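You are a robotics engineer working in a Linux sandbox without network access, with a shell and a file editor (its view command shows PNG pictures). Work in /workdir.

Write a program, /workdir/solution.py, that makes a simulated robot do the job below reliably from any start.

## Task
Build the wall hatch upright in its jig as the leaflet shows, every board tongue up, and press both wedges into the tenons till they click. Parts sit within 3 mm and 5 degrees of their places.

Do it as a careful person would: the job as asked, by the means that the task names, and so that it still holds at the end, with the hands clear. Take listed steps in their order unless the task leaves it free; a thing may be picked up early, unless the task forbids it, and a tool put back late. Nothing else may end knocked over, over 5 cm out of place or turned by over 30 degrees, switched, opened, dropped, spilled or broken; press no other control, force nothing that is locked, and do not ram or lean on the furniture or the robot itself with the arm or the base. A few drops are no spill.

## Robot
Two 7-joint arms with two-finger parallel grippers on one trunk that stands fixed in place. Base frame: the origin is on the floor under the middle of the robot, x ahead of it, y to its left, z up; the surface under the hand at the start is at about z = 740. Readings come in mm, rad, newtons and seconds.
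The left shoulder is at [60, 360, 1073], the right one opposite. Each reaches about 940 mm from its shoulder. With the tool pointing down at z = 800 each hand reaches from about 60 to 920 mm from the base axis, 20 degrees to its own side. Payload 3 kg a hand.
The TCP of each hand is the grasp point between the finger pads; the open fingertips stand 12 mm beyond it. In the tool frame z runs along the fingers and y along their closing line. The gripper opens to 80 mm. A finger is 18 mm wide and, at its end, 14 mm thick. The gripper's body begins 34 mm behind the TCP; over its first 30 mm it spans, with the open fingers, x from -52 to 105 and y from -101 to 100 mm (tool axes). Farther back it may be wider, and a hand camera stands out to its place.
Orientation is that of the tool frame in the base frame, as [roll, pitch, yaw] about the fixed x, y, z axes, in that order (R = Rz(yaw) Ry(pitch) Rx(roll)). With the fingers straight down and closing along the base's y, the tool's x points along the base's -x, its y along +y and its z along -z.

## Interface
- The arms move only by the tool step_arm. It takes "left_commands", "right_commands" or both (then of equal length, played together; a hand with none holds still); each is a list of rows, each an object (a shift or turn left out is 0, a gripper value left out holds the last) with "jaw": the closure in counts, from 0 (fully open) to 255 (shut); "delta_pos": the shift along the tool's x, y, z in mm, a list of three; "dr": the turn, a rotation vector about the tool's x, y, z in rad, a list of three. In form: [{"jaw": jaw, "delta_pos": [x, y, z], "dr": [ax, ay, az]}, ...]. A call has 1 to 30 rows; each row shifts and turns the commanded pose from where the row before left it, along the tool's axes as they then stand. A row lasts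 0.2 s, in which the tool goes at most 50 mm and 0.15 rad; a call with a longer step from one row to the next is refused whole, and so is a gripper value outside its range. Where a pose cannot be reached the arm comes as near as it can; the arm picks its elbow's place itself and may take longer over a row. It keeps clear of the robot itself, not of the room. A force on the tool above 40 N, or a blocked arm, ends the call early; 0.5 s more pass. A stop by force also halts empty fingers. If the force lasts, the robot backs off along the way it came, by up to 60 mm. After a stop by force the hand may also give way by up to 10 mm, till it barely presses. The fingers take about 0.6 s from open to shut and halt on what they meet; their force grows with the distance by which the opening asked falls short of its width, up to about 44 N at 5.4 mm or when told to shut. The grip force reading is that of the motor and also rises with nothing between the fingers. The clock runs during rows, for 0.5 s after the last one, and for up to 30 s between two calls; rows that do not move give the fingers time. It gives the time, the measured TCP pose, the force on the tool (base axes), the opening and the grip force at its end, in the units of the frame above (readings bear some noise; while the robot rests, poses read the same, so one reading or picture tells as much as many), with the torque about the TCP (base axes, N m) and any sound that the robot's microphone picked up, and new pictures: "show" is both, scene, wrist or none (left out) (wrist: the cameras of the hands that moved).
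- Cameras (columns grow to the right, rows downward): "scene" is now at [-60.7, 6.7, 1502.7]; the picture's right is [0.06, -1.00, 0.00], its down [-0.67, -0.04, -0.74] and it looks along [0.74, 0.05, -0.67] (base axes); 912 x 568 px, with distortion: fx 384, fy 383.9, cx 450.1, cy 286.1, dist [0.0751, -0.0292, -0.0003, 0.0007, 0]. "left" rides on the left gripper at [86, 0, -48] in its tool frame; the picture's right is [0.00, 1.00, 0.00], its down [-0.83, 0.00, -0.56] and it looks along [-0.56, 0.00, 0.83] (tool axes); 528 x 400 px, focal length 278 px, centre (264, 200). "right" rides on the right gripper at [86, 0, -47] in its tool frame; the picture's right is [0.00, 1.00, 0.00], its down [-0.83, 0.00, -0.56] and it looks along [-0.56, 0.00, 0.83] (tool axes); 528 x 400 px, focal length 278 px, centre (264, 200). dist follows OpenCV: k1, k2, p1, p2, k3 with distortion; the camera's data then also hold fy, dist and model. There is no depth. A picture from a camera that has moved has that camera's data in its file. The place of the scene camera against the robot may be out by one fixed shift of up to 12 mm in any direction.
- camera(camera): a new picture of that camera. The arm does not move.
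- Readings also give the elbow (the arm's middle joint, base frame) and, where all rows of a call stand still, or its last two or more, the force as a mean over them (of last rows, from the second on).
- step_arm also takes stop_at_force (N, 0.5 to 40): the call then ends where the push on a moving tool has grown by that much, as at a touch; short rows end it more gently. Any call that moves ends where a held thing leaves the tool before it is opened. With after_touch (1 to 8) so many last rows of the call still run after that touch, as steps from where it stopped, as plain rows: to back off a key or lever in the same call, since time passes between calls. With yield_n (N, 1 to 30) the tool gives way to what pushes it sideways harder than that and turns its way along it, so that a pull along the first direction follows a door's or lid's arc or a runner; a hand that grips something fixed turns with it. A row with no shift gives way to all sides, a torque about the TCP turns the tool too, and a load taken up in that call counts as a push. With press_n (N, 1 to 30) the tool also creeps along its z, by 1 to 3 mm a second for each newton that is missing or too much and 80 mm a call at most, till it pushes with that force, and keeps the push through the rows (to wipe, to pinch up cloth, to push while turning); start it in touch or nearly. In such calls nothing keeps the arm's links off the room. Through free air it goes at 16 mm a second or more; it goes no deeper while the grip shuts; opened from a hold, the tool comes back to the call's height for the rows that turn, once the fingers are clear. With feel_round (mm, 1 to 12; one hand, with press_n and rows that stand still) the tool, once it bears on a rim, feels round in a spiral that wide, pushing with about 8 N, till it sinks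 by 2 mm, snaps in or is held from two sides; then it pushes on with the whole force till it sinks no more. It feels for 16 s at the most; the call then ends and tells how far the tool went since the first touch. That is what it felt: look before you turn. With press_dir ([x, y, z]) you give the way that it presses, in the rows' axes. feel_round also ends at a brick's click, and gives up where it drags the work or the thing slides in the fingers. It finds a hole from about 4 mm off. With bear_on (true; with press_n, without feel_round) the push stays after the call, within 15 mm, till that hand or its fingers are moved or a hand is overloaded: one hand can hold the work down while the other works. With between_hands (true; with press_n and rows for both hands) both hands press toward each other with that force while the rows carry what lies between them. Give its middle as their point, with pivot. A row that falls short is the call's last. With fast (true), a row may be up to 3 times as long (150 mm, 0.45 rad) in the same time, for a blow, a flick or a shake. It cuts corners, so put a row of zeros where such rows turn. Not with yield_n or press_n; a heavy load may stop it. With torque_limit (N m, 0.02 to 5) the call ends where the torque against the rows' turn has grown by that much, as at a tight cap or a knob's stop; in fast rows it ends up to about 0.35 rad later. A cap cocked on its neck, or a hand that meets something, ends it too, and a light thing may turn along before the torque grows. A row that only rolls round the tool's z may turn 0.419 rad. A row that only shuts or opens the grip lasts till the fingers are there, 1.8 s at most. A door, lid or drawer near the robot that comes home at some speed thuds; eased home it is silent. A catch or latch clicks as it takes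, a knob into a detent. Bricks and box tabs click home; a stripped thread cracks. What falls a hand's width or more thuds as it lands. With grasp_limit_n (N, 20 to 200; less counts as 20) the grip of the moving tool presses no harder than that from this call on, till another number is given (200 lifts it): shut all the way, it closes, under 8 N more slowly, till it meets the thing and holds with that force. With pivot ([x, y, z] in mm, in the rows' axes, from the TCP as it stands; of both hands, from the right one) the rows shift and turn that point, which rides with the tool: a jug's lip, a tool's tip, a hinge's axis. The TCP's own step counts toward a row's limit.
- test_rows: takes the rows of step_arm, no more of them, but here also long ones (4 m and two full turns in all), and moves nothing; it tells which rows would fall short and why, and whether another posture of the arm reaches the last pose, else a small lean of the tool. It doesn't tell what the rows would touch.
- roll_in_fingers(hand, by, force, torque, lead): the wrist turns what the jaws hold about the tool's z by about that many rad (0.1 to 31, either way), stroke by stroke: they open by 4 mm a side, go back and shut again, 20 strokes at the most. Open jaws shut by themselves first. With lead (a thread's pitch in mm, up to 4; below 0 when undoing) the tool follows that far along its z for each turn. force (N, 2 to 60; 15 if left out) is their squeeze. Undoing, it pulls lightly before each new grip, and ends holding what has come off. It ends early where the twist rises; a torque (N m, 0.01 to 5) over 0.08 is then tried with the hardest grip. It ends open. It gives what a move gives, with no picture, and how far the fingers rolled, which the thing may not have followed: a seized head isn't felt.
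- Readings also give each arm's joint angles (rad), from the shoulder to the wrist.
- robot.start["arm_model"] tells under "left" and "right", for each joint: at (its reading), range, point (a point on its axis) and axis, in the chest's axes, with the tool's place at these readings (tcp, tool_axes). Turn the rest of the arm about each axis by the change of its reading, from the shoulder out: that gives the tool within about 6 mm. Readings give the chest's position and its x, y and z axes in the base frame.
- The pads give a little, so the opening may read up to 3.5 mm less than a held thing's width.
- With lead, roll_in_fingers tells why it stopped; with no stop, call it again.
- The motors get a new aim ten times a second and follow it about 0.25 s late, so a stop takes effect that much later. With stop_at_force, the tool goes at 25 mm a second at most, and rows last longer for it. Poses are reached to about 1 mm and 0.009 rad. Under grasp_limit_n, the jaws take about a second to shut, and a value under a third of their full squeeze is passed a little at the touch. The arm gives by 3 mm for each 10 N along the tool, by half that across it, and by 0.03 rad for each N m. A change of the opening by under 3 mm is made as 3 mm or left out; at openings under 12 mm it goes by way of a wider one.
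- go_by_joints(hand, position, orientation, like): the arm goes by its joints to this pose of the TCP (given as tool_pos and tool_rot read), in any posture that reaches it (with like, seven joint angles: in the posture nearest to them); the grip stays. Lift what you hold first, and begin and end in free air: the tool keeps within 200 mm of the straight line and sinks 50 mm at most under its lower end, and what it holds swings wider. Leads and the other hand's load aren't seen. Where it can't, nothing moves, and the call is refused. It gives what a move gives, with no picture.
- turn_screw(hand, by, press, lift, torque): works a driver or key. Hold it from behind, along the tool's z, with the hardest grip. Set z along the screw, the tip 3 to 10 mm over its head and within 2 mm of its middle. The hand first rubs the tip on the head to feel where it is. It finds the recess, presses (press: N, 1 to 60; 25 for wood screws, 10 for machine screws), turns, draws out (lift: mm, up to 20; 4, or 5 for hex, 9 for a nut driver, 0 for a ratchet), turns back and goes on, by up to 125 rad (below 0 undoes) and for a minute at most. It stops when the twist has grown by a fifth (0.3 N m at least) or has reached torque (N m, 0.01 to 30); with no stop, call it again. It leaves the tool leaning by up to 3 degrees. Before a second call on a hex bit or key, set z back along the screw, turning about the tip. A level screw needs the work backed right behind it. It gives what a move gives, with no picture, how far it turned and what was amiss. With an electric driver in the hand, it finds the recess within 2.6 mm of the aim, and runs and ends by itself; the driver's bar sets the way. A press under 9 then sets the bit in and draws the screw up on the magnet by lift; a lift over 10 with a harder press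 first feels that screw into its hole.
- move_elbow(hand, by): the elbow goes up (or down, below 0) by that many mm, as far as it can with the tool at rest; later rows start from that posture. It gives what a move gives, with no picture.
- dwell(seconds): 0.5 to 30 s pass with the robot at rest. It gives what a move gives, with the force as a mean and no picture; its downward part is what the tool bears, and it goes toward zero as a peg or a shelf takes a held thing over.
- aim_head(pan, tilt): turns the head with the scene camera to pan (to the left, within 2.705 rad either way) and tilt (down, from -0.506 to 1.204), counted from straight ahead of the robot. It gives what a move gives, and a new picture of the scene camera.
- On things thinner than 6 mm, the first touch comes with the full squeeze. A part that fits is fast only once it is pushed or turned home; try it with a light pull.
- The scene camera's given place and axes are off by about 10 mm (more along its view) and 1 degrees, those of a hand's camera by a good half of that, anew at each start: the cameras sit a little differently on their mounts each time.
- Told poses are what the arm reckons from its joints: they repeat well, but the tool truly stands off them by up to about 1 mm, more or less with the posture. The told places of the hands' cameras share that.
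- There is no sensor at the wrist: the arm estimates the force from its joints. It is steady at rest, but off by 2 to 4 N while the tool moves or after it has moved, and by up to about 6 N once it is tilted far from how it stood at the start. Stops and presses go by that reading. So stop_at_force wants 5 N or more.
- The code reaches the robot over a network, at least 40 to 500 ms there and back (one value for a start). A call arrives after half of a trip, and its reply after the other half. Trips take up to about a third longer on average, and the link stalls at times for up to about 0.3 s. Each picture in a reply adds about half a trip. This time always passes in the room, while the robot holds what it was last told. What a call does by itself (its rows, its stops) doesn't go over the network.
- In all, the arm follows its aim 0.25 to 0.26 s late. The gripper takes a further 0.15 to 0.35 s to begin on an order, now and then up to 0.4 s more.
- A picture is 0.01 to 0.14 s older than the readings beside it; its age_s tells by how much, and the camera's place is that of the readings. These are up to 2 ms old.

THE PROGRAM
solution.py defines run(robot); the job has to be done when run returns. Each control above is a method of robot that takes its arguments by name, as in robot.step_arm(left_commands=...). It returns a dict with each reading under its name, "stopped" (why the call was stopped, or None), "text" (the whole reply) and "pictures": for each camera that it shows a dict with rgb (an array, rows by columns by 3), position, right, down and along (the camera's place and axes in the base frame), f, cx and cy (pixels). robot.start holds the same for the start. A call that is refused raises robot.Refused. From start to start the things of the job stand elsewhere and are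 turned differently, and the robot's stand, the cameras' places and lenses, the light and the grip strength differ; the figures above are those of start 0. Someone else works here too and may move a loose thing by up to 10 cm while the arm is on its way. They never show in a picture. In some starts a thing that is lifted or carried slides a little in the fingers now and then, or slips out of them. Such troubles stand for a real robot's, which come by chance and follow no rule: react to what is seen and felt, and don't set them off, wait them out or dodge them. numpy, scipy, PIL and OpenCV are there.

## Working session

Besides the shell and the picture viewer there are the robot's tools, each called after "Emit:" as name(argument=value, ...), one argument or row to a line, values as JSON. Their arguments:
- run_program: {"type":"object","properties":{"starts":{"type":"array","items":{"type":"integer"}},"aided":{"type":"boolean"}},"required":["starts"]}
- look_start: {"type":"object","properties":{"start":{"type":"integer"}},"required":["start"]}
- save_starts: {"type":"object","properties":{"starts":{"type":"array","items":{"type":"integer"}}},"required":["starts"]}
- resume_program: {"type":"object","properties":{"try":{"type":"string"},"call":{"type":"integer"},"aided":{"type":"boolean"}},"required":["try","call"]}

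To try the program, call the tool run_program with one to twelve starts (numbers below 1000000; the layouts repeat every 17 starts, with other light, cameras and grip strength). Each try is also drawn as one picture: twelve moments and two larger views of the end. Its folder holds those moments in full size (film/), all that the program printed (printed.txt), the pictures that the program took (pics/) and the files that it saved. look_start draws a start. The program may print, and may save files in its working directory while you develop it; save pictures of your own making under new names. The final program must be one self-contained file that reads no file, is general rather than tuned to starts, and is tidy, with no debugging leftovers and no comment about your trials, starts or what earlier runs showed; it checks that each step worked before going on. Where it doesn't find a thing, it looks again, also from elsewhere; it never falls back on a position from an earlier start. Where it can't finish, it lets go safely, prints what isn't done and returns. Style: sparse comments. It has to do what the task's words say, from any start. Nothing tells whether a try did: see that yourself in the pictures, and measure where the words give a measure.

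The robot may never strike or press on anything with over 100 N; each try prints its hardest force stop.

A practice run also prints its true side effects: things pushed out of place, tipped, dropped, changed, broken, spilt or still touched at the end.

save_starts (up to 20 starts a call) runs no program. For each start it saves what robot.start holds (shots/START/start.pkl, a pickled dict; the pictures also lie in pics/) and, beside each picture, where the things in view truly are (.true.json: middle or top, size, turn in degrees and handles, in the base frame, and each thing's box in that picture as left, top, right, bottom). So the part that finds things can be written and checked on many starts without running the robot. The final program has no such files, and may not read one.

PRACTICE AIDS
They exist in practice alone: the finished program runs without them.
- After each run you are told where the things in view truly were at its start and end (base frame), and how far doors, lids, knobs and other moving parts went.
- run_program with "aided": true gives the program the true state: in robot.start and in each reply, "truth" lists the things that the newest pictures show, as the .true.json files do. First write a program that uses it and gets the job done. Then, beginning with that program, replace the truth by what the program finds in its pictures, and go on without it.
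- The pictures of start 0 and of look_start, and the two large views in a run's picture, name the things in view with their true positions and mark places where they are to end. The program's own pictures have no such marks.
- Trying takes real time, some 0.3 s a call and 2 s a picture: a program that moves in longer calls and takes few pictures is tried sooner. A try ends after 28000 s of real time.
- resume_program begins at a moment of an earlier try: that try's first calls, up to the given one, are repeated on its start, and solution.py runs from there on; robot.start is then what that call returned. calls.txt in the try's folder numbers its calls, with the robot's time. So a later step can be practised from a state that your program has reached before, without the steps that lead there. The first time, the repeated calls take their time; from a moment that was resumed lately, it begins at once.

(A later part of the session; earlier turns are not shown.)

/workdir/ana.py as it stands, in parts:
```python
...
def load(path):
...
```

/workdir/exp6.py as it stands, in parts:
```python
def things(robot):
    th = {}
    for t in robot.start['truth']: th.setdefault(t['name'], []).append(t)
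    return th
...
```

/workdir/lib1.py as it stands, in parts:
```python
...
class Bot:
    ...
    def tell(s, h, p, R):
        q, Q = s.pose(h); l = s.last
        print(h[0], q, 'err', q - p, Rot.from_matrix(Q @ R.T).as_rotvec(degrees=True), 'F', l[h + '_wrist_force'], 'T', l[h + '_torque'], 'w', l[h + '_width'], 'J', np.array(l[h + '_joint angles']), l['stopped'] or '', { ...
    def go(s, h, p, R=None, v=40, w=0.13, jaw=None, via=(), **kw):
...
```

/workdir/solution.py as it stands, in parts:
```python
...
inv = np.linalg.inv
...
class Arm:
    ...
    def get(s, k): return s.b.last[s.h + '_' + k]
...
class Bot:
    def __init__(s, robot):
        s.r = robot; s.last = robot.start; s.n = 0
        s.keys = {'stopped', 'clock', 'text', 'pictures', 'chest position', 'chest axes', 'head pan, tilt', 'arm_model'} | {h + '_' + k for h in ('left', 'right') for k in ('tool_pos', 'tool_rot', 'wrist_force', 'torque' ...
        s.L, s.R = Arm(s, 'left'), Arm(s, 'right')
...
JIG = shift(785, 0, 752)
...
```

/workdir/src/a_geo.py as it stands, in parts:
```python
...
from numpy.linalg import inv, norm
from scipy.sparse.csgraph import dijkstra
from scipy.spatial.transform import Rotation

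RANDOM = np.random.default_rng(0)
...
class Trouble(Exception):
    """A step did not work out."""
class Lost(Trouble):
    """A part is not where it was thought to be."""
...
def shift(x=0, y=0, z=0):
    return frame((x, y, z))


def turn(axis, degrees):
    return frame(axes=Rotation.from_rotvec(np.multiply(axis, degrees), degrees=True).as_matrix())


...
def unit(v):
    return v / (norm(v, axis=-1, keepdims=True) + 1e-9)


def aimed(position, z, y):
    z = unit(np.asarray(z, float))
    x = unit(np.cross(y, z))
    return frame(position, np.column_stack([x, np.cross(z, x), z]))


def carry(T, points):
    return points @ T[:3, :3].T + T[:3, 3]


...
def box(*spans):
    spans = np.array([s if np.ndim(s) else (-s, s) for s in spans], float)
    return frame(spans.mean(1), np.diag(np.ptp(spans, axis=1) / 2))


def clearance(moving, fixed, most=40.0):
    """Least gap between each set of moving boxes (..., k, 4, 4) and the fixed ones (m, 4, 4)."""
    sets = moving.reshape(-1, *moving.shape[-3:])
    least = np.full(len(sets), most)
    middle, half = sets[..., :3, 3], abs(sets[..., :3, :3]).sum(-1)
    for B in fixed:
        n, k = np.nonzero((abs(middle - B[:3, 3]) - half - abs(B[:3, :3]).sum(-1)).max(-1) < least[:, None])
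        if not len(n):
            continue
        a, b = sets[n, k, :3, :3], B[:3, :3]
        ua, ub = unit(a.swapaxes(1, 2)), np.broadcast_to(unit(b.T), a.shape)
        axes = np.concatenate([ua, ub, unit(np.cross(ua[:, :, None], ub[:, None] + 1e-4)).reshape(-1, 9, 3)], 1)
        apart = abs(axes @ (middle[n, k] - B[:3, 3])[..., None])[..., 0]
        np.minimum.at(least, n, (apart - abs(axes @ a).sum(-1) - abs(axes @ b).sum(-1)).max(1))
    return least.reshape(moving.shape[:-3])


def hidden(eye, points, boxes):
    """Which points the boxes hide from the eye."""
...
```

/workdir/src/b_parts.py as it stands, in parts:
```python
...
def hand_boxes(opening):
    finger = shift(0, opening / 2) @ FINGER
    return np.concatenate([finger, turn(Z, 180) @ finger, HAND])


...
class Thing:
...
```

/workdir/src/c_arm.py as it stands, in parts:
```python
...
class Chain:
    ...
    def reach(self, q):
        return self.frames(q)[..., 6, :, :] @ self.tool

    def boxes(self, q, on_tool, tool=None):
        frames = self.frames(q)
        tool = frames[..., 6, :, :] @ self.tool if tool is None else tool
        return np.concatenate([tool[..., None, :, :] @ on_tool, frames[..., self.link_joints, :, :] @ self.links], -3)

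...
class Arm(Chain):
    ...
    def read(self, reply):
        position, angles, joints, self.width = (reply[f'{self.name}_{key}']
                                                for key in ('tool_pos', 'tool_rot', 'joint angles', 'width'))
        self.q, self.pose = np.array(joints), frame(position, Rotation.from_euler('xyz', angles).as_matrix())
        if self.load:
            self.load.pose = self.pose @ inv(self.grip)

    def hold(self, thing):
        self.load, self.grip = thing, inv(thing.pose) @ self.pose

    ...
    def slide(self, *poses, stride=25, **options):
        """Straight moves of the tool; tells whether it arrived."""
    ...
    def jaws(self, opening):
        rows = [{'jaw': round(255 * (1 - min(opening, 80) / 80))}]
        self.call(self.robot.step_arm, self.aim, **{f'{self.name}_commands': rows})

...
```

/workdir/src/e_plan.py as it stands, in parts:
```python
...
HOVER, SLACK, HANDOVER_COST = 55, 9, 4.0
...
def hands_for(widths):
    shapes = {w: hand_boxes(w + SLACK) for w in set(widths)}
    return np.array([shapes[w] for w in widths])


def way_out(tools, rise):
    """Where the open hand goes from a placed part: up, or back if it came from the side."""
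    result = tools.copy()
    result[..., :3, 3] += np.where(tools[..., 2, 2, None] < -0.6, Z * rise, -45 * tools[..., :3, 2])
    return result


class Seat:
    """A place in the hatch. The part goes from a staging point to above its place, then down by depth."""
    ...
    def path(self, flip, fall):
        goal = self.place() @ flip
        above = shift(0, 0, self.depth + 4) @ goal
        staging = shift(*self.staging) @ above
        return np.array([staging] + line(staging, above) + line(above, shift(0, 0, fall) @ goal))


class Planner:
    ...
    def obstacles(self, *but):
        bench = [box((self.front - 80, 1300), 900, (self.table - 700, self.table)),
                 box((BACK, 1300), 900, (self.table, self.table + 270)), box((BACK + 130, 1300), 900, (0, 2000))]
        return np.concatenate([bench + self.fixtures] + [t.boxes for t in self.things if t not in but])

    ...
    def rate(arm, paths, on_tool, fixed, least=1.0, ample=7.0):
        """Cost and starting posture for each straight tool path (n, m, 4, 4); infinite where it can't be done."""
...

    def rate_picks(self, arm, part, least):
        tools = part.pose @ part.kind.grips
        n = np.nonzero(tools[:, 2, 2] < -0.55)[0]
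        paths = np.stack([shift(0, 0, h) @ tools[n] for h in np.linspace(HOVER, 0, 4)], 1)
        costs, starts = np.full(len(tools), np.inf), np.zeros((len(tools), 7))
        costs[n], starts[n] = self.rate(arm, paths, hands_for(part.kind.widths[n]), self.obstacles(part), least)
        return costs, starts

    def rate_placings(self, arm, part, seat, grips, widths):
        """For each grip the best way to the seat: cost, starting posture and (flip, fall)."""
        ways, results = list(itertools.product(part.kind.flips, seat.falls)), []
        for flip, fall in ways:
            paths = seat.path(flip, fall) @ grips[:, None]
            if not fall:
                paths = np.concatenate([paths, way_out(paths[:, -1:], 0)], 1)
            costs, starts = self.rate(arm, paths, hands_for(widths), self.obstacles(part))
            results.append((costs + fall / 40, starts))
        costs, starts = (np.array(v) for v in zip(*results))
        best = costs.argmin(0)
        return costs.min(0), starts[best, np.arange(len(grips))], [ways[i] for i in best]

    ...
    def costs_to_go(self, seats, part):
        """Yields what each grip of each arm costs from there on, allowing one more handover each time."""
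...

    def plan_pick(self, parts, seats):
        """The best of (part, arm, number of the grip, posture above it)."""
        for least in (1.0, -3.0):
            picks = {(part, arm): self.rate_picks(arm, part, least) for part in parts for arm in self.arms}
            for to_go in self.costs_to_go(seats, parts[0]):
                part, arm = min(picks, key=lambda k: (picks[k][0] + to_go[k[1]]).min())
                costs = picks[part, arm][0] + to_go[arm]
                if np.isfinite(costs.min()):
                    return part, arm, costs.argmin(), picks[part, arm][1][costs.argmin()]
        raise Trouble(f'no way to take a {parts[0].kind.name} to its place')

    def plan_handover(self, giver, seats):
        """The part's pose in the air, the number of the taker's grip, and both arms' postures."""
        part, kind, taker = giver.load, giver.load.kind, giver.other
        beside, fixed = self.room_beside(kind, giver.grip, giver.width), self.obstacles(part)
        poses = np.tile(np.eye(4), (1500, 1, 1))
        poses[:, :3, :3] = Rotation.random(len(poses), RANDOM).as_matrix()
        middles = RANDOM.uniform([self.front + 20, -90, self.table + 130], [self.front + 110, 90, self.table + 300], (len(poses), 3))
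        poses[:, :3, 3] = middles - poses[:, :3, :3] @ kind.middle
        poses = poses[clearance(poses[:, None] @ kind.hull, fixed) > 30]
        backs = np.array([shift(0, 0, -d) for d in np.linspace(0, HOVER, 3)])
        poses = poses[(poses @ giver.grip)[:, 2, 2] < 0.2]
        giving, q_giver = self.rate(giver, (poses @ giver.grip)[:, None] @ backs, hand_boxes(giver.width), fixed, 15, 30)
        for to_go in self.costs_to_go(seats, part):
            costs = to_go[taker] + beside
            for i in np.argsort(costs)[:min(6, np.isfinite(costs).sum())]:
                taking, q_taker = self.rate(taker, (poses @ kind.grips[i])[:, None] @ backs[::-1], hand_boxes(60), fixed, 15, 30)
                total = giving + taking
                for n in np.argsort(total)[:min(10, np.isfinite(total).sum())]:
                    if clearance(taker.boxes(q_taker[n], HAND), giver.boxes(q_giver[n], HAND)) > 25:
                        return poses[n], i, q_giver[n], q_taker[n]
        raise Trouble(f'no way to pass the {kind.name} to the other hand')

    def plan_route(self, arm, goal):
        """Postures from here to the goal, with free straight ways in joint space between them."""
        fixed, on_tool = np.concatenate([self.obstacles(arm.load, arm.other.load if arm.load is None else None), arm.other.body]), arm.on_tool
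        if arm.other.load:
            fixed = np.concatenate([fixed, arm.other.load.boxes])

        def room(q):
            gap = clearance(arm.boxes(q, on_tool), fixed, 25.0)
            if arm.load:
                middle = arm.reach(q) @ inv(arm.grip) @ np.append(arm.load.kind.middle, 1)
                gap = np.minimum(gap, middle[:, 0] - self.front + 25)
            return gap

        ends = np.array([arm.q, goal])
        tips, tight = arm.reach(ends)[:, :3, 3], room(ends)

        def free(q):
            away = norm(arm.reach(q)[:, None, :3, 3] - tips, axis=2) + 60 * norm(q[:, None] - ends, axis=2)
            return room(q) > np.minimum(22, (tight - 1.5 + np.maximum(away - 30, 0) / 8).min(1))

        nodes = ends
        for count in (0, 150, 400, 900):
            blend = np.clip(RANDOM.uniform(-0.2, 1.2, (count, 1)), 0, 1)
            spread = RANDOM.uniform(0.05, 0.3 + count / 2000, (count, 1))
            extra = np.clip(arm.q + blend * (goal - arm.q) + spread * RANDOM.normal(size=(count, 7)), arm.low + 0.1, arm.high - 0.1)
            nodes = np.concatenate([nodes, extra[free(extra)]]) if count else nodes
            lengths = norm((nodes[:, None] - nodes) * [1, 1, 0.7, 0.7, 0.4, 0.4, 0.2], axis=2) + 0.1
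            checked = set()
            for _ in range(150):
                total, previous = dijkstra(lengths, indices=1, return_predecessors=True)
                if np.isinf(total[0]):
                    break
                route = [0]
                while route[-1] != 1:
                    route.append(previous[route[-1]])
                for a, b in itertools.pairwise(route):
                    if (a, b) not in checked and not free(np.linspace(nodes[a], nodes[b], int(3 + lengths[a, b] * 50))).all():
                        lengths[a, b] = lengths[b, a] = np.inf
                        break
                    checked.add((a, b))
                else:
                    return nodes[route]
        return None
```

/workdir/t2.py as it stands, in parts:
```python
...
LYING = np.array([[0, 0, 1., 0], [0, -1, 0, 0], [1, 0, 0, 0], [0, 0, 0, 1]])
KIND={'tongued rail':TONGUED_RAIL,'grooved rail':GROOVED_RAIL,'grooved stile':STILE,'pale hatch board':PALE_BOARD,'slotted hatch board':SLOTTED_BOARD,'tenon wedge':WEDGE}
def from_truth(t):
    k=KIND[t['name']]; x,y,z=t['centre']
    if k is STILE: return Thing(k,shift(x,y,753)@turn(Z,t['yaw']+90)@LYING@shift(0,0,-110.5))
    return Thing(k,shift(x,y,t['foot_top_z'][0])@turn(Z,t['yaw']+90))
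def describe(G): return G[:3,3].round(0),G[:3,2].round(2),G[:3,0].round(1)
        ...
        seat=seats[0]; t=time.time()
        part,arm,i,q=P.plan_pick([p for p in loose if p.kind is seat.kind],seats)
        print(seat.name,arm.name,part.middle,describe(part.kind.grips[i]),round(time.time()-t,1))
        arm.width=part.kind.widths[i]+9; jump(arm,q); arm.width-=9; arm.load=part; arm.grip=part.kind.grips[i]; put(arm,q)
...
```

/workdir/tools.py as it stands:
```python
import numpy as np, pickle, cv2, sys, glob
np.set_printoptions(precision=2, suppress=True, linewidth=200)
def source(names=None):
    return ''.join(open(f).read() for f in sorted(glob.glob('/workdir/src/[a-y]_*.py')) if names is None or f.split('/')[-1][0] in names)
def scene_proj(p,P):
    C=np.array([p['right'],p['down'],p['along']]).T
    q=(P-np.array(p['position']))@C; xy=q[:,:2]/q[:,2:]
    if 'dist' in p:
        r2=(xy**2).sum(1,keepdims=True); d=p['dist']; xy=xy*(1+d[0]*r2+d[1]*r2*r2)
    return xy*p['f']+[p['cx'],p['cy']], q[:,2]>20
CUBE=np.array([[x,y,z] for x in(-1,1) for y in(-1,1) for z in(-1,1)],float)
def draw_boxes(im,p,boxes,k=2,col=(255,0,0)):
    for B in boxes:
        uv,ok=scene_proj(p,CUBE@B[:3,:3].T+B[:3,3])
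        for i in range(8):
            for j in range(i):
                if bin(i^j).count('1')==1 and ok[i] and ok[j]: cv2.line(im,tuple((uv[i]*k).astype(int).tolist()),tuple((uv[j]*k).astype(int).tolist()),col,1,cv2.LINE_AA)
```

```bash
cd /workdir/src && python3 - <<'E'
s=open('e_plan.py').read()
a=s.index('    def rate_picks'); b=s.index('    def rate_placings')
s=s[:a]+'''    def rate_picks(self, arm, part, tilt, least):
        tools = tilted(part.pose @ part.kind.grips, tilt)
        n = np.nonzero(tools[:, 2, 2] < -0.55)[0]
        paths = np.stack([shift(0, 0, h) @ tools[n] for h in np.linspace(HOVER, 0, 4)], 1)
        costs, starts = np.full(len(tools), np.inf), np.zeros((len(tools), 7))
        costs[n], starts[n] = self.rate(arm, paths, hands_for(part.kind.widths[n] + tilt / 2), self.obstacles(part), least)
        return costs, starts

'''+s[b:]
s=s.replace('''def way_out(tools, rise):''','''def tilted(tools, degrees):
    """Tool poses tipped out of the closing plane, so that the wrist comes nearer to the robot."""
    axes = unit(np.cross(tools[..., :3, 1], Z))
    axes *= np.where(axes[..., 1:2] > 0, -1, 1)
    result = tools.copy()
    result[..., :3, :3] = Rotation.from_rotvec(axes * degrees, degrees=True).as_matrix() @ tools[..., :3, :3]
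    return result


def way_out(tools, rise):''')
a=s.index('    def plan_pick'); b=s.index('    def plan_handover')
s=s[:a]+'''    def plan_pick(self, parts, seats):
        """The best of (part, arm, number of the grip, tilt, posture above it)."""
        for tilt, least in ((0, 1.0), (14, 1.0), (0, -3.0), (22, -3.0)):
            picks = {(part, arm): self.rate_picks(arm, part, tilt, least) for part in parts for arm in self.arms}
            if all(np.isinf(costs).all() for costs, _ in picks.values()):
                continue
            for to_go in self.costs_to_go(seats, parts[0]):
                part, arm = min(picks, key=lambda k: (picks[k][0] + to_go[k[1]]).min())
                costs = picks[part, arm][0] + to_go[arm]
                if np.isfinite(costs.min()):
                    return part, arm, costs.argmin(), tilt, picks[part, arm][1][costs.argmin()]
        raise Trouble(f'no way to take a {parts[0].kind.name} to its place')

'''+s[b:]
a=s.index('    def plan_route')
s=s[:a]+'''    def plan_route(self, arm, goal):
        """Postures from here to the goal, with free straight ways in joint space between them."""
        fixed, on_tool = np.concatenate([self.obstacles(arm.load), arm.other.body]), arm.on_tool
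        ends = np.array([arm.q, goal])

        def room(q):
            gap = clearance(arm.boxes(q, on_tool), fixed, 25.0)
            if arm.load:
                middle = arm.reach(q) @ inv(arm.grip) @ np.append(arm.load.kind.middle, 1)
                gap = np.minimum(gap, middle[:, 0] - self.front + 25)
            return gap

        def length(a, b):
            return norm((a - b) * [1, 1, 0.7, 0.7, 0.4, 0.4, 0.2], axis=-1)

        def free(a, b):
            a, b = np.broadcast_arrays(a, b)
            n, steps = np.arange(len(a)), int(4 + 45 * length(a, b).max(initial=0))
            for shares in np.array_split(RANDOM.permutation(steps + 1) / steps, 6):
                q = a[n, None] + shares[:, None] * (b - a)[n, None]
                needed = np.minimum(22, (tight + 35 * length(q[:, :, None], ends)).min(2))
                n = n[(room(q.reshape(-1, 7)).reshape(needed.shape) > needed).all(1)]
            return n

        tight = np.minimum(room(ends), 14) - 1.5
        if len(free(ends[:1], ends[1:])):
            return ends
        for spread in (0.25, 0.4, 0.6, 0.3, 0.8):
            blend = np.clip(RANDOM.uniform(-0.4, 1.4, (240, 1)), 0, 1)
            vias = arm.q + blend * (goal - arm.q) + spread * RANDOM.uniform(0.3, 1, (240, 1)) * RANDOM.normal(size=(240, 7))
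            vias = np.clip(vias, arm.low + 0.1, arm.high - 0.1)
            vias = vias[room(vias) > 22]
            first, last = vias[free(arm.q, vias)], vias[free(goal, vias)]
            a, b = np.repeat(first, len(last), 0), np.tile(last, (len(first), 1))
            order = np.argsort(length(arm.q, a) + length(a, b) + length(b, goal) + 0.2 * (a != b).any(1))[:600]
            for batch in np.array_split(order, 10):
                for i in batch[free(a[batch], b[batch])]:
                    return np.array([arm.q, a[i], b[i], goal])
        return None

'''
open('e_plan.py','w').write(s)
s=open('a_geo.py').read().replace("from scipy.sparse.csgraph import dijkstra\n","")
s=s.replace("    sets = moving.reshape(-1, *moving.shape[-3:])\n    least = np.full(len(sets), most)","    sets = moving.reshape(-1, *moving.shape[-3:])\n    least = np.full(len(sets), float(most))")
open('a_geo.py','w').write(s)
E
cat > f_move.py <<'E'

class Mover(Planner):
    """Carries out planned moves."""

    def travel(self, arm, q, pose):
        self.make_room(arm, q)
        route = self.plan_route(arm, q)
        if route is None and not arm.other.load:
            self.park(arm.other)
            route = self.plan_route(arm, q)
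        if route is None:
            raise Trouble(f'no free way for the {arm.name} arm')
        stops = []
        for a, b in itertools.pairwise(route):
            stops += list(np.linspace(a, b, 1 + int(np.ceil((abs(b - a) * [1, 1, 1, 1, 0.6, 0.6, 0.4]).max() / 0.8)))[1:])
        for stop in stops[:-1]:
            arm.swing(stop, arm.reach(stop))
        arm.swing(q, pose)

    def make_room(self, arm, q):
        if not arm.other.load and clearance(arm.boxes(q, arm.on_tool), arm.other.body, 60) < 35:
            self.park(arm.other)

    def visit(self, arm, poses):
        """Goes to the easiest of some tool poses."""
        costs, starts = self.rate(arm, poses[:, None], arm.on_tool, self.obstacles(arm.load), 20, 40)
        if np.isinf(costs.min()):
            raise Trouble(f'the {arm.name} arm can not get there')
        self.travel(arm, starts[costs.argmin()], poses[costs.argmin()])

    def park(self, arm):
        pose = aimed((self.front - 110, 430 * arm.side, self.table + 330), -Z, Y)
        if norm(arm.pose - pose) > 5:
            costs, starts = self.rate(arm, pose[None, None], arm.on_tool, self.obstacles(arm.load))
            route = self.plan_route(arm, starts[0])
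            if route is not None:
                self.travel(arm, starts[0], pose)

    def post(self, arm, points, keep_clear, distances=(210, 280)):
        """Takes the arm to where its camera sees most of the points from the robot's side."""
        middle = points.mean(0)
        cameras = np.array([aimed(middle + distance * way, -way, -Z) @ turn(Z, roll)
                            for swing, rise in itertools.product((-20, 0, 20, 40, 60), (20, 35, 50, 65))
                            for way in [(turn(Z, -swing * arm.side) @ turn(Y, rise))[:3, :3] @ -X]
                            for distance in distances for roll in (0, 180)])
        tools = cameras @ inv(arm.mount)
        fixed = np.concatenate([self.obstacles(), keep_clear])
        costs, starts = self.rate(arm, tools[:, None], hand_boxes(80), fixed, 25, 45)
        in_view = np.concatenate([arm.other.body] + [t.boxes for t in self.things])
        for i in np.nonzero(np.isfinite(costs))[0]:
            eye, seen = cameras[i, :3, 3], carry(inv(cameras[i]), points)
            clear = (abs(seen[:, :2]) < seen[:, 2:] * [0.85, 0.62]).all(1)
            clear &= ~hidden(eye, points + 3 * unit(eye - points), np.concatenate([in_view, tools[i] @ hand_boxes(80)[:6]]))
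            costs[i] = 0.15 * costs[i] - 4 * clear.mean() + norm(eye - middle) / 200
        if np.isinf(costs.min()):
            raise Trouble(f'the {arm.name} camera can not get a view')
        if arm.width < 75:
            arm.jaws(80)
        self.travel(arm, starts[costs.argmin()], tools[costs.argmin()])

E
cat > h_job.py <<'E'

# ---------------------------------------------------------------- the job

class Job(Eyes):
    def __init__(self, robot):
        super().__init__(robot)
        self.placed = {}

    def steps(self):
        """The leaflet's steps; the seats within one may be filled in any order."""
        placed = self.placed

        def on_rail(y, z, flip=0):
            return lambda: level(placed['bottom rail'].pose, self.jig.pose) @ shift(0, y, z) @ turn(Z, flip)

        def stile_tops():
            return [carry(placed[f'{side} stile'].pose, [0, TENON_Y, STILE_BODY]) for side in ('left', 'right')]

        def between_stiles(z):
            def place():
                left, right = stile_tops()
                up = self.jig.pose[:3, 2]
                return aimed((left + right) / 2, up, left - right) @ shift(0, 0, z)
            return place

        def on_tenon(side):
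            return lambda: level(placed[f'{side} stile'].pose @ shift(0, TENON_Y, STILE_BODY + HEAD - 20), self.jig.pose)

        stiles = ['left stile', 'right stile']
        yield [Seat('bottom rail', TONGUED_RAIL, lambda: self.jig.pose, 24, [])]
        yield [Seat(name, STILE, on_rail(s * (MORTISE_Y + TENON_Y), RAIL_HEIGHT, 90 + 90 * s), FOOT, ['bottom rail'])
               for name, s in zip(stiles, (1, -1))]
        for n, kind in enumerate([PALE_BOARD] * 4 + [SLOTTED_BOARD, PALE_BOARD]):
            depth = STILE_BODY - n * BOARD_HEIGHT
            yield [Seat(f'board {n + 1}', kind, between_stiles(-depth), depth, stiles, (-40, 0, 1), (0, 20, 40) if n < 3 else (0,))]
        yield [Seat('top rail', GROOVED_RAIL, between_stiles(0), HEAD, stiles)]
        yield [Seat(f'{side} wedge', WEDGE, on_tenon(side), 20, ['top rail', f'{side} stile']) for side in ('left', 'right')]

    def loose(self, kind):
        return [t for t in self.things if t.kind is kind and t not in self.placed.values()]

    def pick(self, seats):
        part, arm, i, tilt, q = self.plan_pick(self.loose(seats[0].kind), seats)
        grip, width = part.kind.grips[i], part.kind.widths[i]
        above = shift(0, 0, HOVER)
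        self.travel(arm, q, above @ tilted(part.pose @ grip, tilt))
        self.check_pick(arm, part)
        tool = tilted(part.pose @ grip, tilt)
        arm.jaws(width + tilt / 2 + SLACK)
        arm.slide(above @ tool, stride=15)
        arm.slide(tool, stop_at_force=15)
        if norm((arm.pose - tool)[:3, 3]) < 3:
            arm.jaws(0)
            if -3.5 < arm.width - width < 2 + tilt / 2:
                arm.load, arm.grip = part, grip
                arm.slide(above @ tool, stride=12)
                return arm
            arm.jaws(width + SLACK)
        arm.slide(above @ tool)
        raise Lost(part)

    def hand_over(self, giver, seats):
        part, taker = giver.load, giver.other
        pose, i, q_giver, q_taker = self.plan_handover(giver, seats)
        grip, width, back = part.kind.grips[i], part.kind.widths[i], shift(0, 0, -HOVER)
        self.travel(giver, q_giver, pose @ giver.grip)
        self.travel(taker, q_taker, pose @ grip @ back)
        self.measure(giver, [])
        taker.jaws(width + SLACK + 6)
        tool = part.pose @ grip
        taker.slide(tool @ back, stride=15)
        if taker.slide(tool, stop_at_force=15):
            taker.jaws(0)
            if abs(taker.width - width) < 3:
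                taker.hold(part)
                giver.load = None
                giver.jaws(giver.width + SLACK + 6)
                giver.slide(giver.aim @ back)
                return taker
            taker.jaws(width + SLACK + 6)
        taker.slide(tool @ back)
        return giver

    def insert(self, arm, seat, q, flip, fall):
        part, supports = arm.load, [self.placed[name] for name in seat.supports] or [self.jig]
        self.travel(arm, q, seat.path(flip, fall)[0] @ arm.grip)
        points = self.junction(part, supports)
        self.post(arm.other, points, np.concatenate([arm.body, shift(*-seat.staging) @ arm.body, shift(0, 0, -seat.depth) @ arm.body]))
        for attempt in range(4):
            self.measure(arm, supports)
            goal = seat.place() @ flip @ arm.grip
            above = shift(0, 0, seat.depth + 4) @ goal
            if attempt == 0:
                arm.slide(shift(*seat.staging) @ above, stride=10)
            arm.slide(above, stop_at_force=12)
            arm.slide(shift(0, 0, fall or -3) @ goal, stop_at_force=18)
            short = arm.pose[2, 3] - goal[2, 3]
            print('  insert', seat.name, 'fall', fall, 'short', round(short, 1), arm.reply[arm.name + '_wrist_force'])
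            if short < fall + 5:
                break
            arm.slide(above)
        else:
            raise Trouble(f'the {seat.name} does not go in')
        if part.kind is WEDGE:
            self.wedge_test(arm, seat, goal)
        arm.load = None
        part.pose = seat.place() @ flip
        arm.jaws(arm.width + SLACK + 3)
        arm.slide(way_out(arm.aim, above[2, 3] - arm.aim[2, 3]))
        self.placed[seat.name] = part
        self.check_seat(seat, part, arm)

    def fill(self, seats):
        arm = self.pick(seats)
        for _ in range(5):
            options = [(seat, *self.rate_placings(arm, arm.load, seat, arm.grip[None], [arm.width])) for seat in seats]
            seat, costs, starts, ways = min(options, key=lambda option: option[1][0])
            if np.isfinite(costs[0]):
                return self.insert(arm, seat, starts[0], *ways[0])
            arm = self.hand_over(arm, seats)
        raise Trouble(f'no grip found for the {seats[0].name}')

    def build(self):
        self.survey()
        for step in self.steps():
            for _ in range(6):
                seats = [seat for seat in step if seat.name not in self.placed]
                if not seats:
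                    break
                try:
                    self.fill(seats)
                except Lost as lost:
                    print(lost)
                    self.search(lost.thing)
        for arm in self.arms:
            self.park(arm)


def level(pose, like):
    """The pose's place and long axis, upright and heading as the other pose."""
    return aimed(pose[:3, 3], like[:3, 2], pose[:3, 1] * np.sign(pose[:3, 1] @ like[:3, 1]))


def run(robot):
    Job(robot).build()
E
cd /workdir && cat > stub.py <<'E'

import pickle
np.set_printoptions(precision=2, suppress=True, linewidth=220)
LYING = np.array([[0, 0, 1., 0], [0, -1, 0, 0], [1, 0, 0, 0], [0, 0, 0, 1]])
KIND={'tongued rail':TONGUED_RAIL,'grooved rail':GROOVED_RAIL,'grooved stile':STILE,'pale hatch board':PALE_BOARD,'slotted hatch board':SLOTTED_BOARD,'tenon wedge':WEDGE}
def from_truth(t):
    k=KIND[t['name']]; x,y,z=t['centre']
    if k is STILE: return Thing(k,shift(x,y,753)@turn(Z,t['yaw']+90)@LYING@shift(0,0,-110.5))
    return Thing(k,shift(x,y,t['foot_top_z'][0])@turn(Z,t['yaw']+90))
_call = Arm.call
def _logged(self, control, aim, **kw):
    try:
        return _call(self, control, aim, **kw)
    finally:
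        r = self.reply; Arm.count += 1
        odd = {k: v for k, v in r.items() if k not in self.robot.start and 'mean' not in k and 'allow' not in k}
        print(Arm.count, r['clock'], self.name[0], 'J' if 'like' in kw else 's', self.pose[:3, 3].round(1), (self.pose - aim)[:3, 3].round(1), 'w', self.width, r[self.name + '_wrist_force'], self.q, ('dq %.2f' % abs(self.q - kw['like']).max()) if 'like' in kw else '', str(odd or '')[:170])
Arm.call = _logged; Arm.count = 0
class Eyes(Mover):
    n = 0
    def __init__(self, robot):
        super().__init__(robot); self.robot = robot
    def shot(self, cam, tag):
        r = self.robot.camera(camera=cam); Arm.count += 1
        pickle.dump(dict(tag=tag, cam=cam, picture=r['pictures'][cam], truth=r.get('truth'), things=[(t.kind.name, t.pose) for t in self.things],
             arms={a.name: dict(q=a.q, pose=a.pose, width=a.width, load=self.things.index(a.load) if a.load else None) for a in self.arms}), open('%03d_%s_%s.pkl' % (self.n, tag, cam), 'wb'))
        self.n += 1
        return r.get('truth', [])
    def survey(self):
        self.jig = Thing(JIG, shift(785, 0, 752))
        self.things = [self.jig] + [from_truth(t) for t in self.robot.start['truth']]
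        assert len(self.things) == 13, len(self.things)
        self.fixtures = [box((615, 925), (-380, -230), (740, 760)), box((645, 675), 60, (740, 758.5))]
    def check_pick(self, arm, part):
        ts = [t for t in self.shot(arm.name, 'pick') if KIND[t['name']] is part.kind]
        if not ts or min(norm(from_truth(t).middle - part.middle) for t in ts) > 4:
            print('MOVED', part.kind.name, part.middle); raise Lost(part)
    def search(self, part):
        for a in self.arms: self.park(a)
        ts = [t for t in self.shot('scene', 'search') if KIND[t['name']] is part.kind]
        others = [t for t in self.things if t.kind is part.kind and t is not part]
        t = max(ts, key=lambda t: min([norm(o.middle - t['centre']) for o in others] or [0]))
        print('SEARCH', part.middle, t)
        if part.middle[2] > 790 or part.kind not in (STILE, TONGUED_RAIL, GROOVED_RAIL):
            for a in self.arms:
                for y in (150, 300):
                    self.visit(a, np.array([aimed((x, y * a.side, 1150), Z * -1 + X * .2, -X) @ turn(Z, r) @ inv(a.mount) for x in (650, 700) for r in (0, 180)])); self.shot(a.name, 'lost')
            raise Trouble('DROPPED')
        part.pose = from_truth(t).pose
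    def junction(self, part, supports):
        c = np.array([[x, y, z] for x in (-1, 1) for y in (-1, 1) for z in (-1, 1)], float)
        own = np.concatenate([carry(B, c) for B in part.boxes]); own = own[own[:, 2] < own[:, 2].min() + 40]
        sup = np.concatenate([carry(B, c) for s in supports for B in s.boxes])
        return np.concatenate([own, sup[norm(sup[:, None] - own, axis=2).min(1) < 65]])
    def measure(self, arm, supports):
        for a in self.arms:
            ts = self.shot(a.name, 'measure')
        for t in ts:
            if KIND[t['name']] is arm.load.kind and norm(arm.load.middle - t['centre']) < 25: print('   held', arm.load.middle, t['centre'], t['yaw'], t['tilt'])
    def check_seat(self, seat, part, arm):
        for t in self.shot(arm.other.name, 'seat'):
            if KIND[t['name']] is part.kind and norm(part.middle - t['centre']) < 25: print('   SEATED', seat.name, t['centre'], t['yaw'], t['tilt'], t['foot_top_z'])
    def wedge_test(self, arm, seat, goal):
        for i in range(3):
            arm.slide(shift(0, 0, -12) @ arm.aim, stop_at_force=12 + 12 * i)
            for t in self.shot(arm.other.name, 'wedge'):
                if t['centre'][2] > 1000: print('   ', t['name'], t['centre'], t['foot_top_z'])
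E
cat > build.sh <<'E'
#!/bin/bash
cd /workdir
cat src/[a-f]_*.py stub.py src/h_job.py > solution.py
E
chmod +x build.sh; ./build.sh
sed -i 's/part,arm,i,q=P.plan_pick/part,arm,i,tilt,q=P.plan_pick/; s/print(seat.name,arm.name,/print(seat.name,tilt,arm.name,/' t2.py; python3 t2.py 0 | cut -c1-150
```

```text
load 0.3237156867980957 [302, 318, 258, 398, 10]
r 0 left [807. 203. 757.] (array([ 0., 25., 23.]), array([ 0.  , -0.17, -0.98]), array([ 0. ,  1. , -0.2])) 0.1
     route 2 0.0 [ 0.25  0.83 -0.05  1.54  0.02  0.6   0.12]
  place [0.26] 0
     route 4 0.4 [ 0.35  1.14  0.09  0.95  0.1   0.99 -1.23]
     route 2 0.0 [-0.   -0.26 -0.12  2.33 -0.04  1.07 -0.1 ]
sl 0 left [784.   276.97 753.  ] (array([  2.,   0., 108.]), array([-1.,  0.,  0.]), array([0., 0., 1.])) 0.3
     route 2 0.0 [ 0.07  0.89  0.05  1.4  -0.06  0.85 -2.98]
  place [0.76] 0
     route 4 0.8 [ 0.54  0.66 -0.15  1.81 -2.61  0.92 -0.25]
     route 4 1.2 [-0.   -0.26 -0.12  2.33 -0.04  1.07 -0.1 ]
sr 0 left [833.   350.03 753.  ] (array([ 9.,  0., 84.]), array([-1.,  0.,  0.]), array([ 0.,  0., -1.])) 0.4
     route 2 0.0 [ 0.04  0.95 -0.04  1.28  0.04  0.92 -0.03]
  handover [617.25 128.21 819.54] [ 0.32 -0.5   0.81] (array([  0.,  -4., 233.]), array([ 0.,  0., -1.]), array([ 0., -1.,  0.])) 0.6
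     route 4 0.3 [ 0.2   0.46  0.12  2.05  1.58  0.7  -2.16]
     route 2 0.0 [ 0.23  0.78  0.18  1.03  0.49  1.5  -3.19]
     route 2 0.0 [-0.   -0.26 -0.12  2.33 -0.04  1.07 -0.1 ]
  place [0.17] 0
     route 4 0.4 [ 0.31  0.82  0.03  0.85 -0.02  1.47 -1.24]
     route 2 0.0 [ 0.04 -0.26 -0.16  2.33 -0.05  1.07 -0.09]
b 0 right [ 695. -305.  766.] (array([ 0.,  0., 27.]), array([ 0.  , -0.26, -0.97]), array([ 0. , -1. ,  0.3])) 1.0
     route 2 0.0 [ 0.17  0.62 -0.04  1.83 -0.35  0.76 -1.17]
  place [2.96] 40
     route 4 0.3 [ 0.48  0.73 -0.08  1.12  0.32  1.2   1.89]
     route 4 1.2 [ 0.04 -0.26 -0.16  2.33 -0.05  1.07 -0.09]
b 0 right [ 645. -305.  766.] (array([ 0.,  6., 27.]), array([ 0.  , -0.26, -0.97]), array([ 0. , -1. ,  0.3])) 1.0
     route 2 0.0 [ 0.18  0.51 -0.03  2.03 -0.39  0.68 -1.11]
  place [2.01] 20
     route 4 0.4 [ 0.48  0.72 -0.08  1.14  0.31  1.19  1.89]
     route 4 1.1 [ 0.04 -0.26 -0.16  2.33 -0.05  1.07 -0.09]
b 0 right [ 795. -305.  766.] (array([ 0.,  6., 27.]), array([ 0.  , -0.26, -0.97]), array([ 0. , -1. ,  0.3])) 1.0
     route 2 0.0 [ 0.17  0.91 -0.05  1.3  -0.27  0.98 -1.28]
  place [1.1] 0
     route 4 0.3 [ 0.48  0.72 -0.08  1.14  0.31  1.19  1.89]
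     route 4 1.1 [ 0.04 -0.26 -0.16  2.33 -0.05  1.07 -0.09]
b 0 right [ 845. -305.  766.] (array([ 0., -6., 27.]), array([ 0.  ,  0.34, -0.94]), array([0. , 0.9, 0.3])) 0.8
     route 2 0.0 [-0.02  1.12  0.02  0.93  0.37  1.12  1.39]
  place [0.51] 0
     route 4 0.4 [ 0.43  0.69 -0.03  1.2   0.38  1.13  1.84]
     route 4 1.2 [ 0.04 -0.26 -0.16  2.33 -0.05  1.07 -0.09]
b 0 right [ 745. -305.  766.] (array([ 0., 12., 27.]), array([ 0.  , -0.34, -0.94]), array([ 0. , -0.9,  0.3])) 0.8
     route 2 0.0 [ 0.21  0.77 -0.06  1.56 -0.39  0.91 -1.14]
  place [0.5] 0
     route 4 0.4 [ 0.42  0.68 -0.03  1.22  0.38  1.13  1.83]
     route 4 1.3 [ 0.04 -0.26 -0.16  2.33 -0.05  1.07 -0.09]
b 14 right [ 895. -305.  766.] (array([  0., -25.,  27.]), array([ 0.  ,  0.26, -0.97]), array([0. , 1. , 0.3])) 0.8
     route 2 0.0 [-0.03  1.19  0.06  0.87  0.28  0.87  1.36]
  place [0.56] 0
     route 4 0.3 [ 0.45  0.68 -0.07  1.2   0.31  1.17  1.86]
     route 4 1.2 [ 0.04 -0.26 -0.16  2.33 -0.05  1.07 -0.09]
t 0 left [801. 440. 757.] (array([ 0., 25., 23.]), array([ 0.  , -0.34, -0.94]), array([ 0. , -0.9,  0.3])) 0.2
     route 2 0.0 [-0.2   0.76  0.08  1.76 -0.2   0.28 -2.96]
  place [0.71] 0
     route 4 0.6 [ 0.36  0.87 -0.    0.79  0.33  1.37  1.88]
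     route 2 0.0 [-0.   -0.26 -0.12  2.33 -0.04  1.07 -0.1 ]
w 0 left [660.  25. 765.] (array([ 0.,  0., 38.]), array([ 0.  , -0.17, -0.98]), array([ 0. ,  1. , -0.2])) 0.1
     route 4 0.9 [ 0.38  0.69  0.12  1.72  0.13  0.66 -1.2 ]
  place [0.46] 0
     route 4 0.3 [ 0.25  0.75  0.06  0.92  0.12  1.42 -1.29]
     route 2 0.0 [-0.   -0.26 -0.12  2.33 -0.04  1.07 -0.1 ]
w 0 right [660. -25. 765.] (array([ 0.,  0., 38.]), array([ 0.  ,  0.17, -0.98]), array([ 0. , -1. , -0.2])) 0.1
     route 4 0.9 [ 0.37  0.69  0.13  1.72  0.12  0.66 -1.19]
  place [0.46] 0
     route 4 0.2 [ 0.25  0.75  0.07  0.91  0.12  1.43 -1.29]
     route 2 0.0 [ 0.04 -0.26 -0.16  2.33 -0.05  1.07 -0.09]
```

Emit:
run_program(
  starts=[1],
  aided=true,
)

```text
start 1: the program crashed; ended at 4 s after 3 calls; force stops 0; side effects: none; picture: runs/010_start1/film.png
truly, at the start (base frame, mm): tongued rail middle [824.0, 213.0, 760.0], turned -3.0 degrees; grooved rail middle [827.0, 440.0, 757.0], turned -16.0 degrees; grooved stile middle [752.0, 277.0, 753.0], turned -90.0 degrees; grooved stile middle [781.0, 338.0, 753.0], turned -86.0 degrees; pale hatch board middle [645.0, -305.0, 769.0], turned -90.0 degrees; pale hatch board middle [695.0, -305.0, 769.0], turned -90.0 degrees; pale hatch board middle [795.0, -305.0, 769.0], turned -90.0 degrees; pale hatch board middle [845.0, -305.0, 769.0], turned -90.0 degrees; slotted hatch board middle [745.0, -305.0, 769.0], turned -90.0 degrees; pale hatch board middle [895.0, -305.0, 769.0], turned -90.0 degrees; tenon wedge middle [660.0, 25.0, 765.0], turned -90.0 degrees; tenon wedge middle [660.0, -25.0, 765.0], turned -90.0 degrees
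truly, at the end (base frame, mm): tongued rail middle [824.0, 213.0, 760.0], turned -3.0 degrees; grooved rail middle [827.0, 440.0, 757.0], turned -16.0 degrees; grooved stile middle [752.0, 277.0, 753.0], turned -90.0 degrees; grooved stile middle [781.0, 338.0, 753.0], turned -86.0 degrees; pale hatch board middle [645.0, -305.0, 769.0], turned -90.0 degrees; pale hatch board middle [695.0, -305.0, 769.0], turned -90.0 degrees; pale hatch board middle [795.0, -305.0, 769.0], turned -90.0 degrees; pale hatch board middle [845.0, -305.0, 769.0], turned -90.0 degrees; slotted hatch board middle [745.0, -305.0, 769.0], turned -90.0 degrees; pale hatch board middle [895.0, -305.0, 769.0], turned -90.0 degrees; tenon wedge middle [660.0, 25.0, 765.0], turned -90.0 degrees; tenon wedge middle [660.0, -25.0, 765.0], turned -90.0 degrees; leaflet middle [1106.0, 416.0, 873.0], turned -94.0 degrees
1 2.1 l J [667.7 202.3 973.4] [ 0.4 -0.1  0.1] w 79.9 [-1.7, 0.5, 0.4] [0.19 0.3  0.06 1.95 0.03 0.81 0.21] dq 0.01 
2 3.8 l J [799.2 214.2 817.7] [ 0.2 -0.1 -0.3] w 79.9 [-1.0, 2.3, 0.6] [ 0.22  0.88 -0.03  1.45 -0.    0.65  0.15] dq 0.02 
Traceback (most recent call last):
  File "solution.py", line 880, in run
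    Job(robot).build()
    ~~~~~~~~~~~~~~~~^^
  File "solution.py", line 866, in build
    self.fill(seats)
    ~~~~~~~~~^^^^^^^
  File "solution.py", line 849, in fill
    arm = self.pick(seats)
  File "solution.py", line 782, in pick
    self.check_pick(arm, part)
    ~~~~~~~~~~~~~~~^^^^^^^^^^^
  File "solution.py", line 703, in check_pick
    ts = [t for t in self.shot(arm.name, 'pick') if KIND[t['name']] is part.kind]
                                                    ~~~~^^^^^^^^^^^
KeyError: 'leaflet'
```

```bash
cd /workdir; cut -c1-210 runs/010_start1/printed.txt | head -90
```

```text
1 2.1 l J [667.7 202.3 973.4] [ 0.4 -0.1  0.1] w 79.9 [-1.7, 0.5, 0.4] [0.19 0.3  0.06 1.95 0.03 0.81 0.21] dq 0.01 
2 3.8 l J [799.2 214.2 817.7] [ 0.2 -0.1 -0.3] w 79.9 [-1.0, 2.3, 0.6] [ 0.22  0.88 -0.03  1.45 -0.    0.65  0.15] dq 0.02 
Traceback (most recent call last):
  File "solution.py", line 880, in run
    Job(robot).build()
    ~~~~~~~~~~~~~~~~^^
  File "solution.py", line 866, in build
    self.fill(seats)
    ~~~~~~~~~^^^^^^^
  File "solution.py", line 849, in fill
    arm = self.pick(seats)
  File "solution.py", line 782, in pick
    self.check_pick(arm, part)
    ~~~~~~~~~~~~~~~^^^^^^^^^^^
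  File "solution.py", line 703, in check_pick
    ts = [t for t in self.shot(arm.name, 'pick') if KIND[t['name']] is part.kind]
                                                    ~~~~^^^^^^^^^^^
KeyError: 'leaflet'
```

```bash
cd /workdir && sed -i "s/return r.get('truth', \[\])/return [t for t in r.get('truth', []) if t['name'] in KIND]/; s/for t in self.robot.start\['truth'\]\]/for t in self.robot.start['truth'] if t['name'] in KIND]/" stub.py && ./build.sh
```

```text
(no output)
```

Emit:
run_program(
  starts=[1],
  aided=true,
)

```text
start 1: the program crashed; ended at 55 s after 40 calls; force stops 0; side effects: wj stile0 is still touched; picture: runs/011_start1/film.png
truly, at the start (base frame, mm): tongued rail middle [824.0, 213.0, 760.0], turned -3.0 degrees; grooved rail middle [827.0, 440.0, 757.0], turned -16.0 degrees; grooved stile middle [752.0, 277.0, 753.0], turned -90.0 degrees; grooved stile middle [781.0, 338.0, 753.0], turned -86.0 degrees; pale hatch board middle [645.0, -305.0, 769.0], turned -90.0 degrees; pale hatch board middle [695.0, -305.0, 769.0], turned -90.0 degrees; pale hatch board middle [795.0, -305.0, 769.0], turned -90.0 degrees; pale hatch board middle [845.0, -305.0, 769.0], turned -90.0 degrees; slotted hatch board middle [745.0, -305.0, 769.0], turned -90.0 degrees; pale hatch board middle [895.0, -305.0, 769.0], turned -90.0 degrees; tenon wedge middle [660.0, 25.0, 765.0], turned -90.0 degrees; tenon wedge middle [660.0, -25.0, 765.0], turned -90.0 degrees
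truly, at the end (base frame, mm): tongued rail middle [785.0, 0.0, 772.0], turned -90.0 degrees; grooved rail middle [827.0, 440.0, 757.0], turned -16.0 degrees; grooved stile middle [786.0, 112.0, 944.0], turned -90.0 degrees; grooved stile middle [781.0, 338.0, 753.0], turned -86.0 degrees; pale hatch board middle [645.0, -305.0, 769.0], turned -90.0 degrees; pale hatch board middle [695.0, -305.0, 769.0], turned -90.0 degrees; pale hatch board middle [795.0, -305.0, 769.0], turned -90.0 degrees; pale hatch board middle [845.0, -305.0, 769.0], turned -90.0 degrees; slotted hatch board middle [745.0, -305.0, 769.0], turned -90.0 degrees; pale hatch board middle [895.0, -305.0, 769.0], turned -90.0 degrees; tenon wedge middle [660.0, 25.0, 765.0], turned -90.0 degrees; tenon wedge middle [660.0, -25.0, 765.0], turned -90.0 degrees
, 0.0, 772.0] -90.0 0 [752.0, 791.0]
30 36.4 l J [814.4  84.6 836.4] [-0.  -0.3  0.5] w 37.8 [-2.4, 0.5, -0.8] [ 0.27  1.06  0.09  1.07  0.16  0.88 -1.57] dq 0.02 
31 39.1 l J [749.9 277.5 810.5] [-0.1  0.5  0. ] w 37.8 [-1.5, 0.6, 0.8] [ 0.07  0.78  0.05  1.6  -0.05  0.76 -2.99] dq 0.02 
33 40.5 l s [750.  277.6 810.3] [ 0.   0.6 -0.2] w 42.8 [-1.2, 0.4, 0.4] [ 0.07  0.79  0.05  1.6  -0.05  0.76 -2.99]  
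34 41.5 l s [750.  277.5 810.3] [ 0.   0.5 -0.2] w 42.8 [-1.2, 0.3, 0.4] [ 0.07  0.79  0.05  1.6  -0.05  0.76 -2.99]  
35 44.5 l s [749.9 277.1 755.4] [-0.1  0.1 -0.1] w 42.8 [-1.4, 0.6, 0.8] [ 0.07  0.9   0.06  1.55 -0.07  0.69 -2.98]  
36 46.3 l s [749.9 277.1 755.5] [-0.1  0.1  0. ] w 33.7 [-0.8, 0.8, 0.8] [ 0.07  0.9   0.06  1.56 -0.07  0.69 -2.98]  
37 48.1 l s [749.8 277.6 810.8] [-0.2  0.6  0.3] w 33.7 [-1.3, 1.2, -2.5] [ 0.06  0.79  0.07  1.59 -0.07  0.76 -2.98]  
38 50.6 l J [765.  313.7 860.8] [-0.2 -0.3 -0.2] w 33.7 [-1.6, 1.4, -0.1] [ 0.16  0.73 -0.    1.58 -0.69  0.88 -2.21] dq 0.01 
39 52.7 l J [790.9 261.7 906.9] [-0.2  0.3  0. ] w 33.7 [-1.7, 0.9, -0.8] [ 0.35  0.69 -0.07  1.7  -1.65  0.9  -1.23] dq 0.01 
solution.py:821: UserWarning: Gimbal lock detected. Setting third angle to zero since it is not possible to uniquely determine all angles.
  self.travel(arm, q, seat.path(flip, fall)[0] @ arm.grip)
40 54.9 l J [782.3 111.9 942.4] [-0.2 -0.1 -0.1] w 33.8 [-2.2, 1.0, -0.5] [ 0.53  0.66 -0.14  1.81 -2.6   0.93 -0.25] dq 0.01 
Traceback (most recent call last):
  File "solution.py", line 880, in run
    Job(robot).build()
    ~~~~~~~~~~~~~~~~^^
  File "solution.py", line 866, in build
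    self.fill(seats)
    ~~~~~~~~~^^^^^^^
  File "solution.py", line 854, in fill
    return self.insert(arm, seat, starts[0], *ways[0])
           ~~~~~~~~~~~^^^^^^^^^^^^^^^^^^^^^^^^^^^^^^^^
  File "solution.py", line 823, in insert
    self.post(arm.other, points, np.concatenate([arm.body, shift(*-seat.staging) @ arm.body, shift(0, 0, -seat.depth) @ arm.body]))
    ~~~~~~~~~^^^^^^^^^^^^^^^^^^^^^^^^^^^^^^^^^^^^^^^^^^^^^^^^^^^^^^^^^^^^^^^^^^^^^^^^^^^^^^^^^^^^^^^^^^^^^^^^^^^^^^^^^^^^^^^^^^^^^^
  File "solution.py", line 664, in post
    raise Trouble(f'the {arm.name} camera can not get a view')
<run_path>.Trouble: the right camera can not get a view
```

```bash
cd /workdir; grep -vE '^[0-9]+ [0-9.]+ [lr] (J.*dq 0.0[0-9] $|s .*\]  $)' runs/011_start1/printed.txt | cut -c1-230 | head -90
```

```text
11 18.7 r J [ 658.3 -105.9  887. ] [-0.2  0.1 -0.5] w 79.9 [-0.7, -0.6, 1.3] [-0.11  0.53  0.53  2.2   0.2  -0.12 -0.62] dq 0.13 
   held [785.12  -0.19 810.36] [786.0, 0.0, 813.0] -90.0 0
16 22.9 l s [784.7  24.6 798.2] [-0.3 -0.4 26.2] w 25.7 [-1.0, 1.4, -1.5] [ 0.35  1.18  0.09  0.93  0.09  0.98 -1.23]  {'stopped in row 2 (left hand)': "the force on the tool changed by as much as was asked; the commanded pose now
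  insert bottom rail fall 0 short 23.2 [-1.0, 1.4, -1.5]
   held [785.52   0.41 797.16] [786.0, 1.0, 800.0] -90.0 0
21 26.6 l s [785.1  25.  798.9] [ 0.1  0.  26.9] w 25.7 [-3.5, 1.5, 0.0] [ 0.35  1.18  0.1   0.92  0.09  0.98 -1.23]  {'stopped in row 2 (left hand)': "the force on the tool changed by as much as was asked; the commanded pose now 
  insert bottom rail fall 0 short 23.9 [-3.5, 1.5, 0.0]
   held [785.32   0.57 797.54] [786.0, 1.0, 800.0] -90.0 0
  insert bottom rail fall 0 short -0.2 [-5.6, -1.3, 4.2]
   SEATED bottom rail [785.0, 0.0, 772.0] -90.0 0 [752.0, 791.0]
solution.py:821: UserWarning: Gimbal lock detected. Setting third angle to zero since it is not possible to uniquely determine all angles.
  self.travel(arm, q, seat.path(flip, fall)[0] @ arm.grip)
Traceback (most recent call last):
  File "solution.py", line 880, in run
    Job(robot).build()
    ~~~~~~~~~~~~~~~~^^
  File "solution.py", line 866, in build
    self.fill(seats)
    ~~~~~~~~~^^^^^^^
  File "solution.py", line 854, in fill
    return self.insert(arm, seat, starts[0], *ways[0])
           ~~~~~~~~~~~^^^^^^^^^^^^^^^^^^^^^^^^^^^^^^^^
  File "solution.py", line 823, in insert
    self.post(arm.other, points, np.concatenate([arm.body, shift(*-seat.staging) @ arm.body, shift(0, 0, -seat.depth) @ arm.body]))
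    ~~~~~~~~~^^^^^^^^^^^^^^^^^^^^^^^^^^^^^^^^^^^^^^^^^^^^^^^^^^^^^^^^^^^^^^^^^^^^^^^^^^^^^^^^^^^^^^^^^^^^^^^^^^^^^^^^^^^^^^^^^^^^^^
  File "solution.py", line 664, in post
    raise Trouble(f'the {arm.name} camera can not get a view')
<run_path>.Trouble: the right camera can not get a view
```

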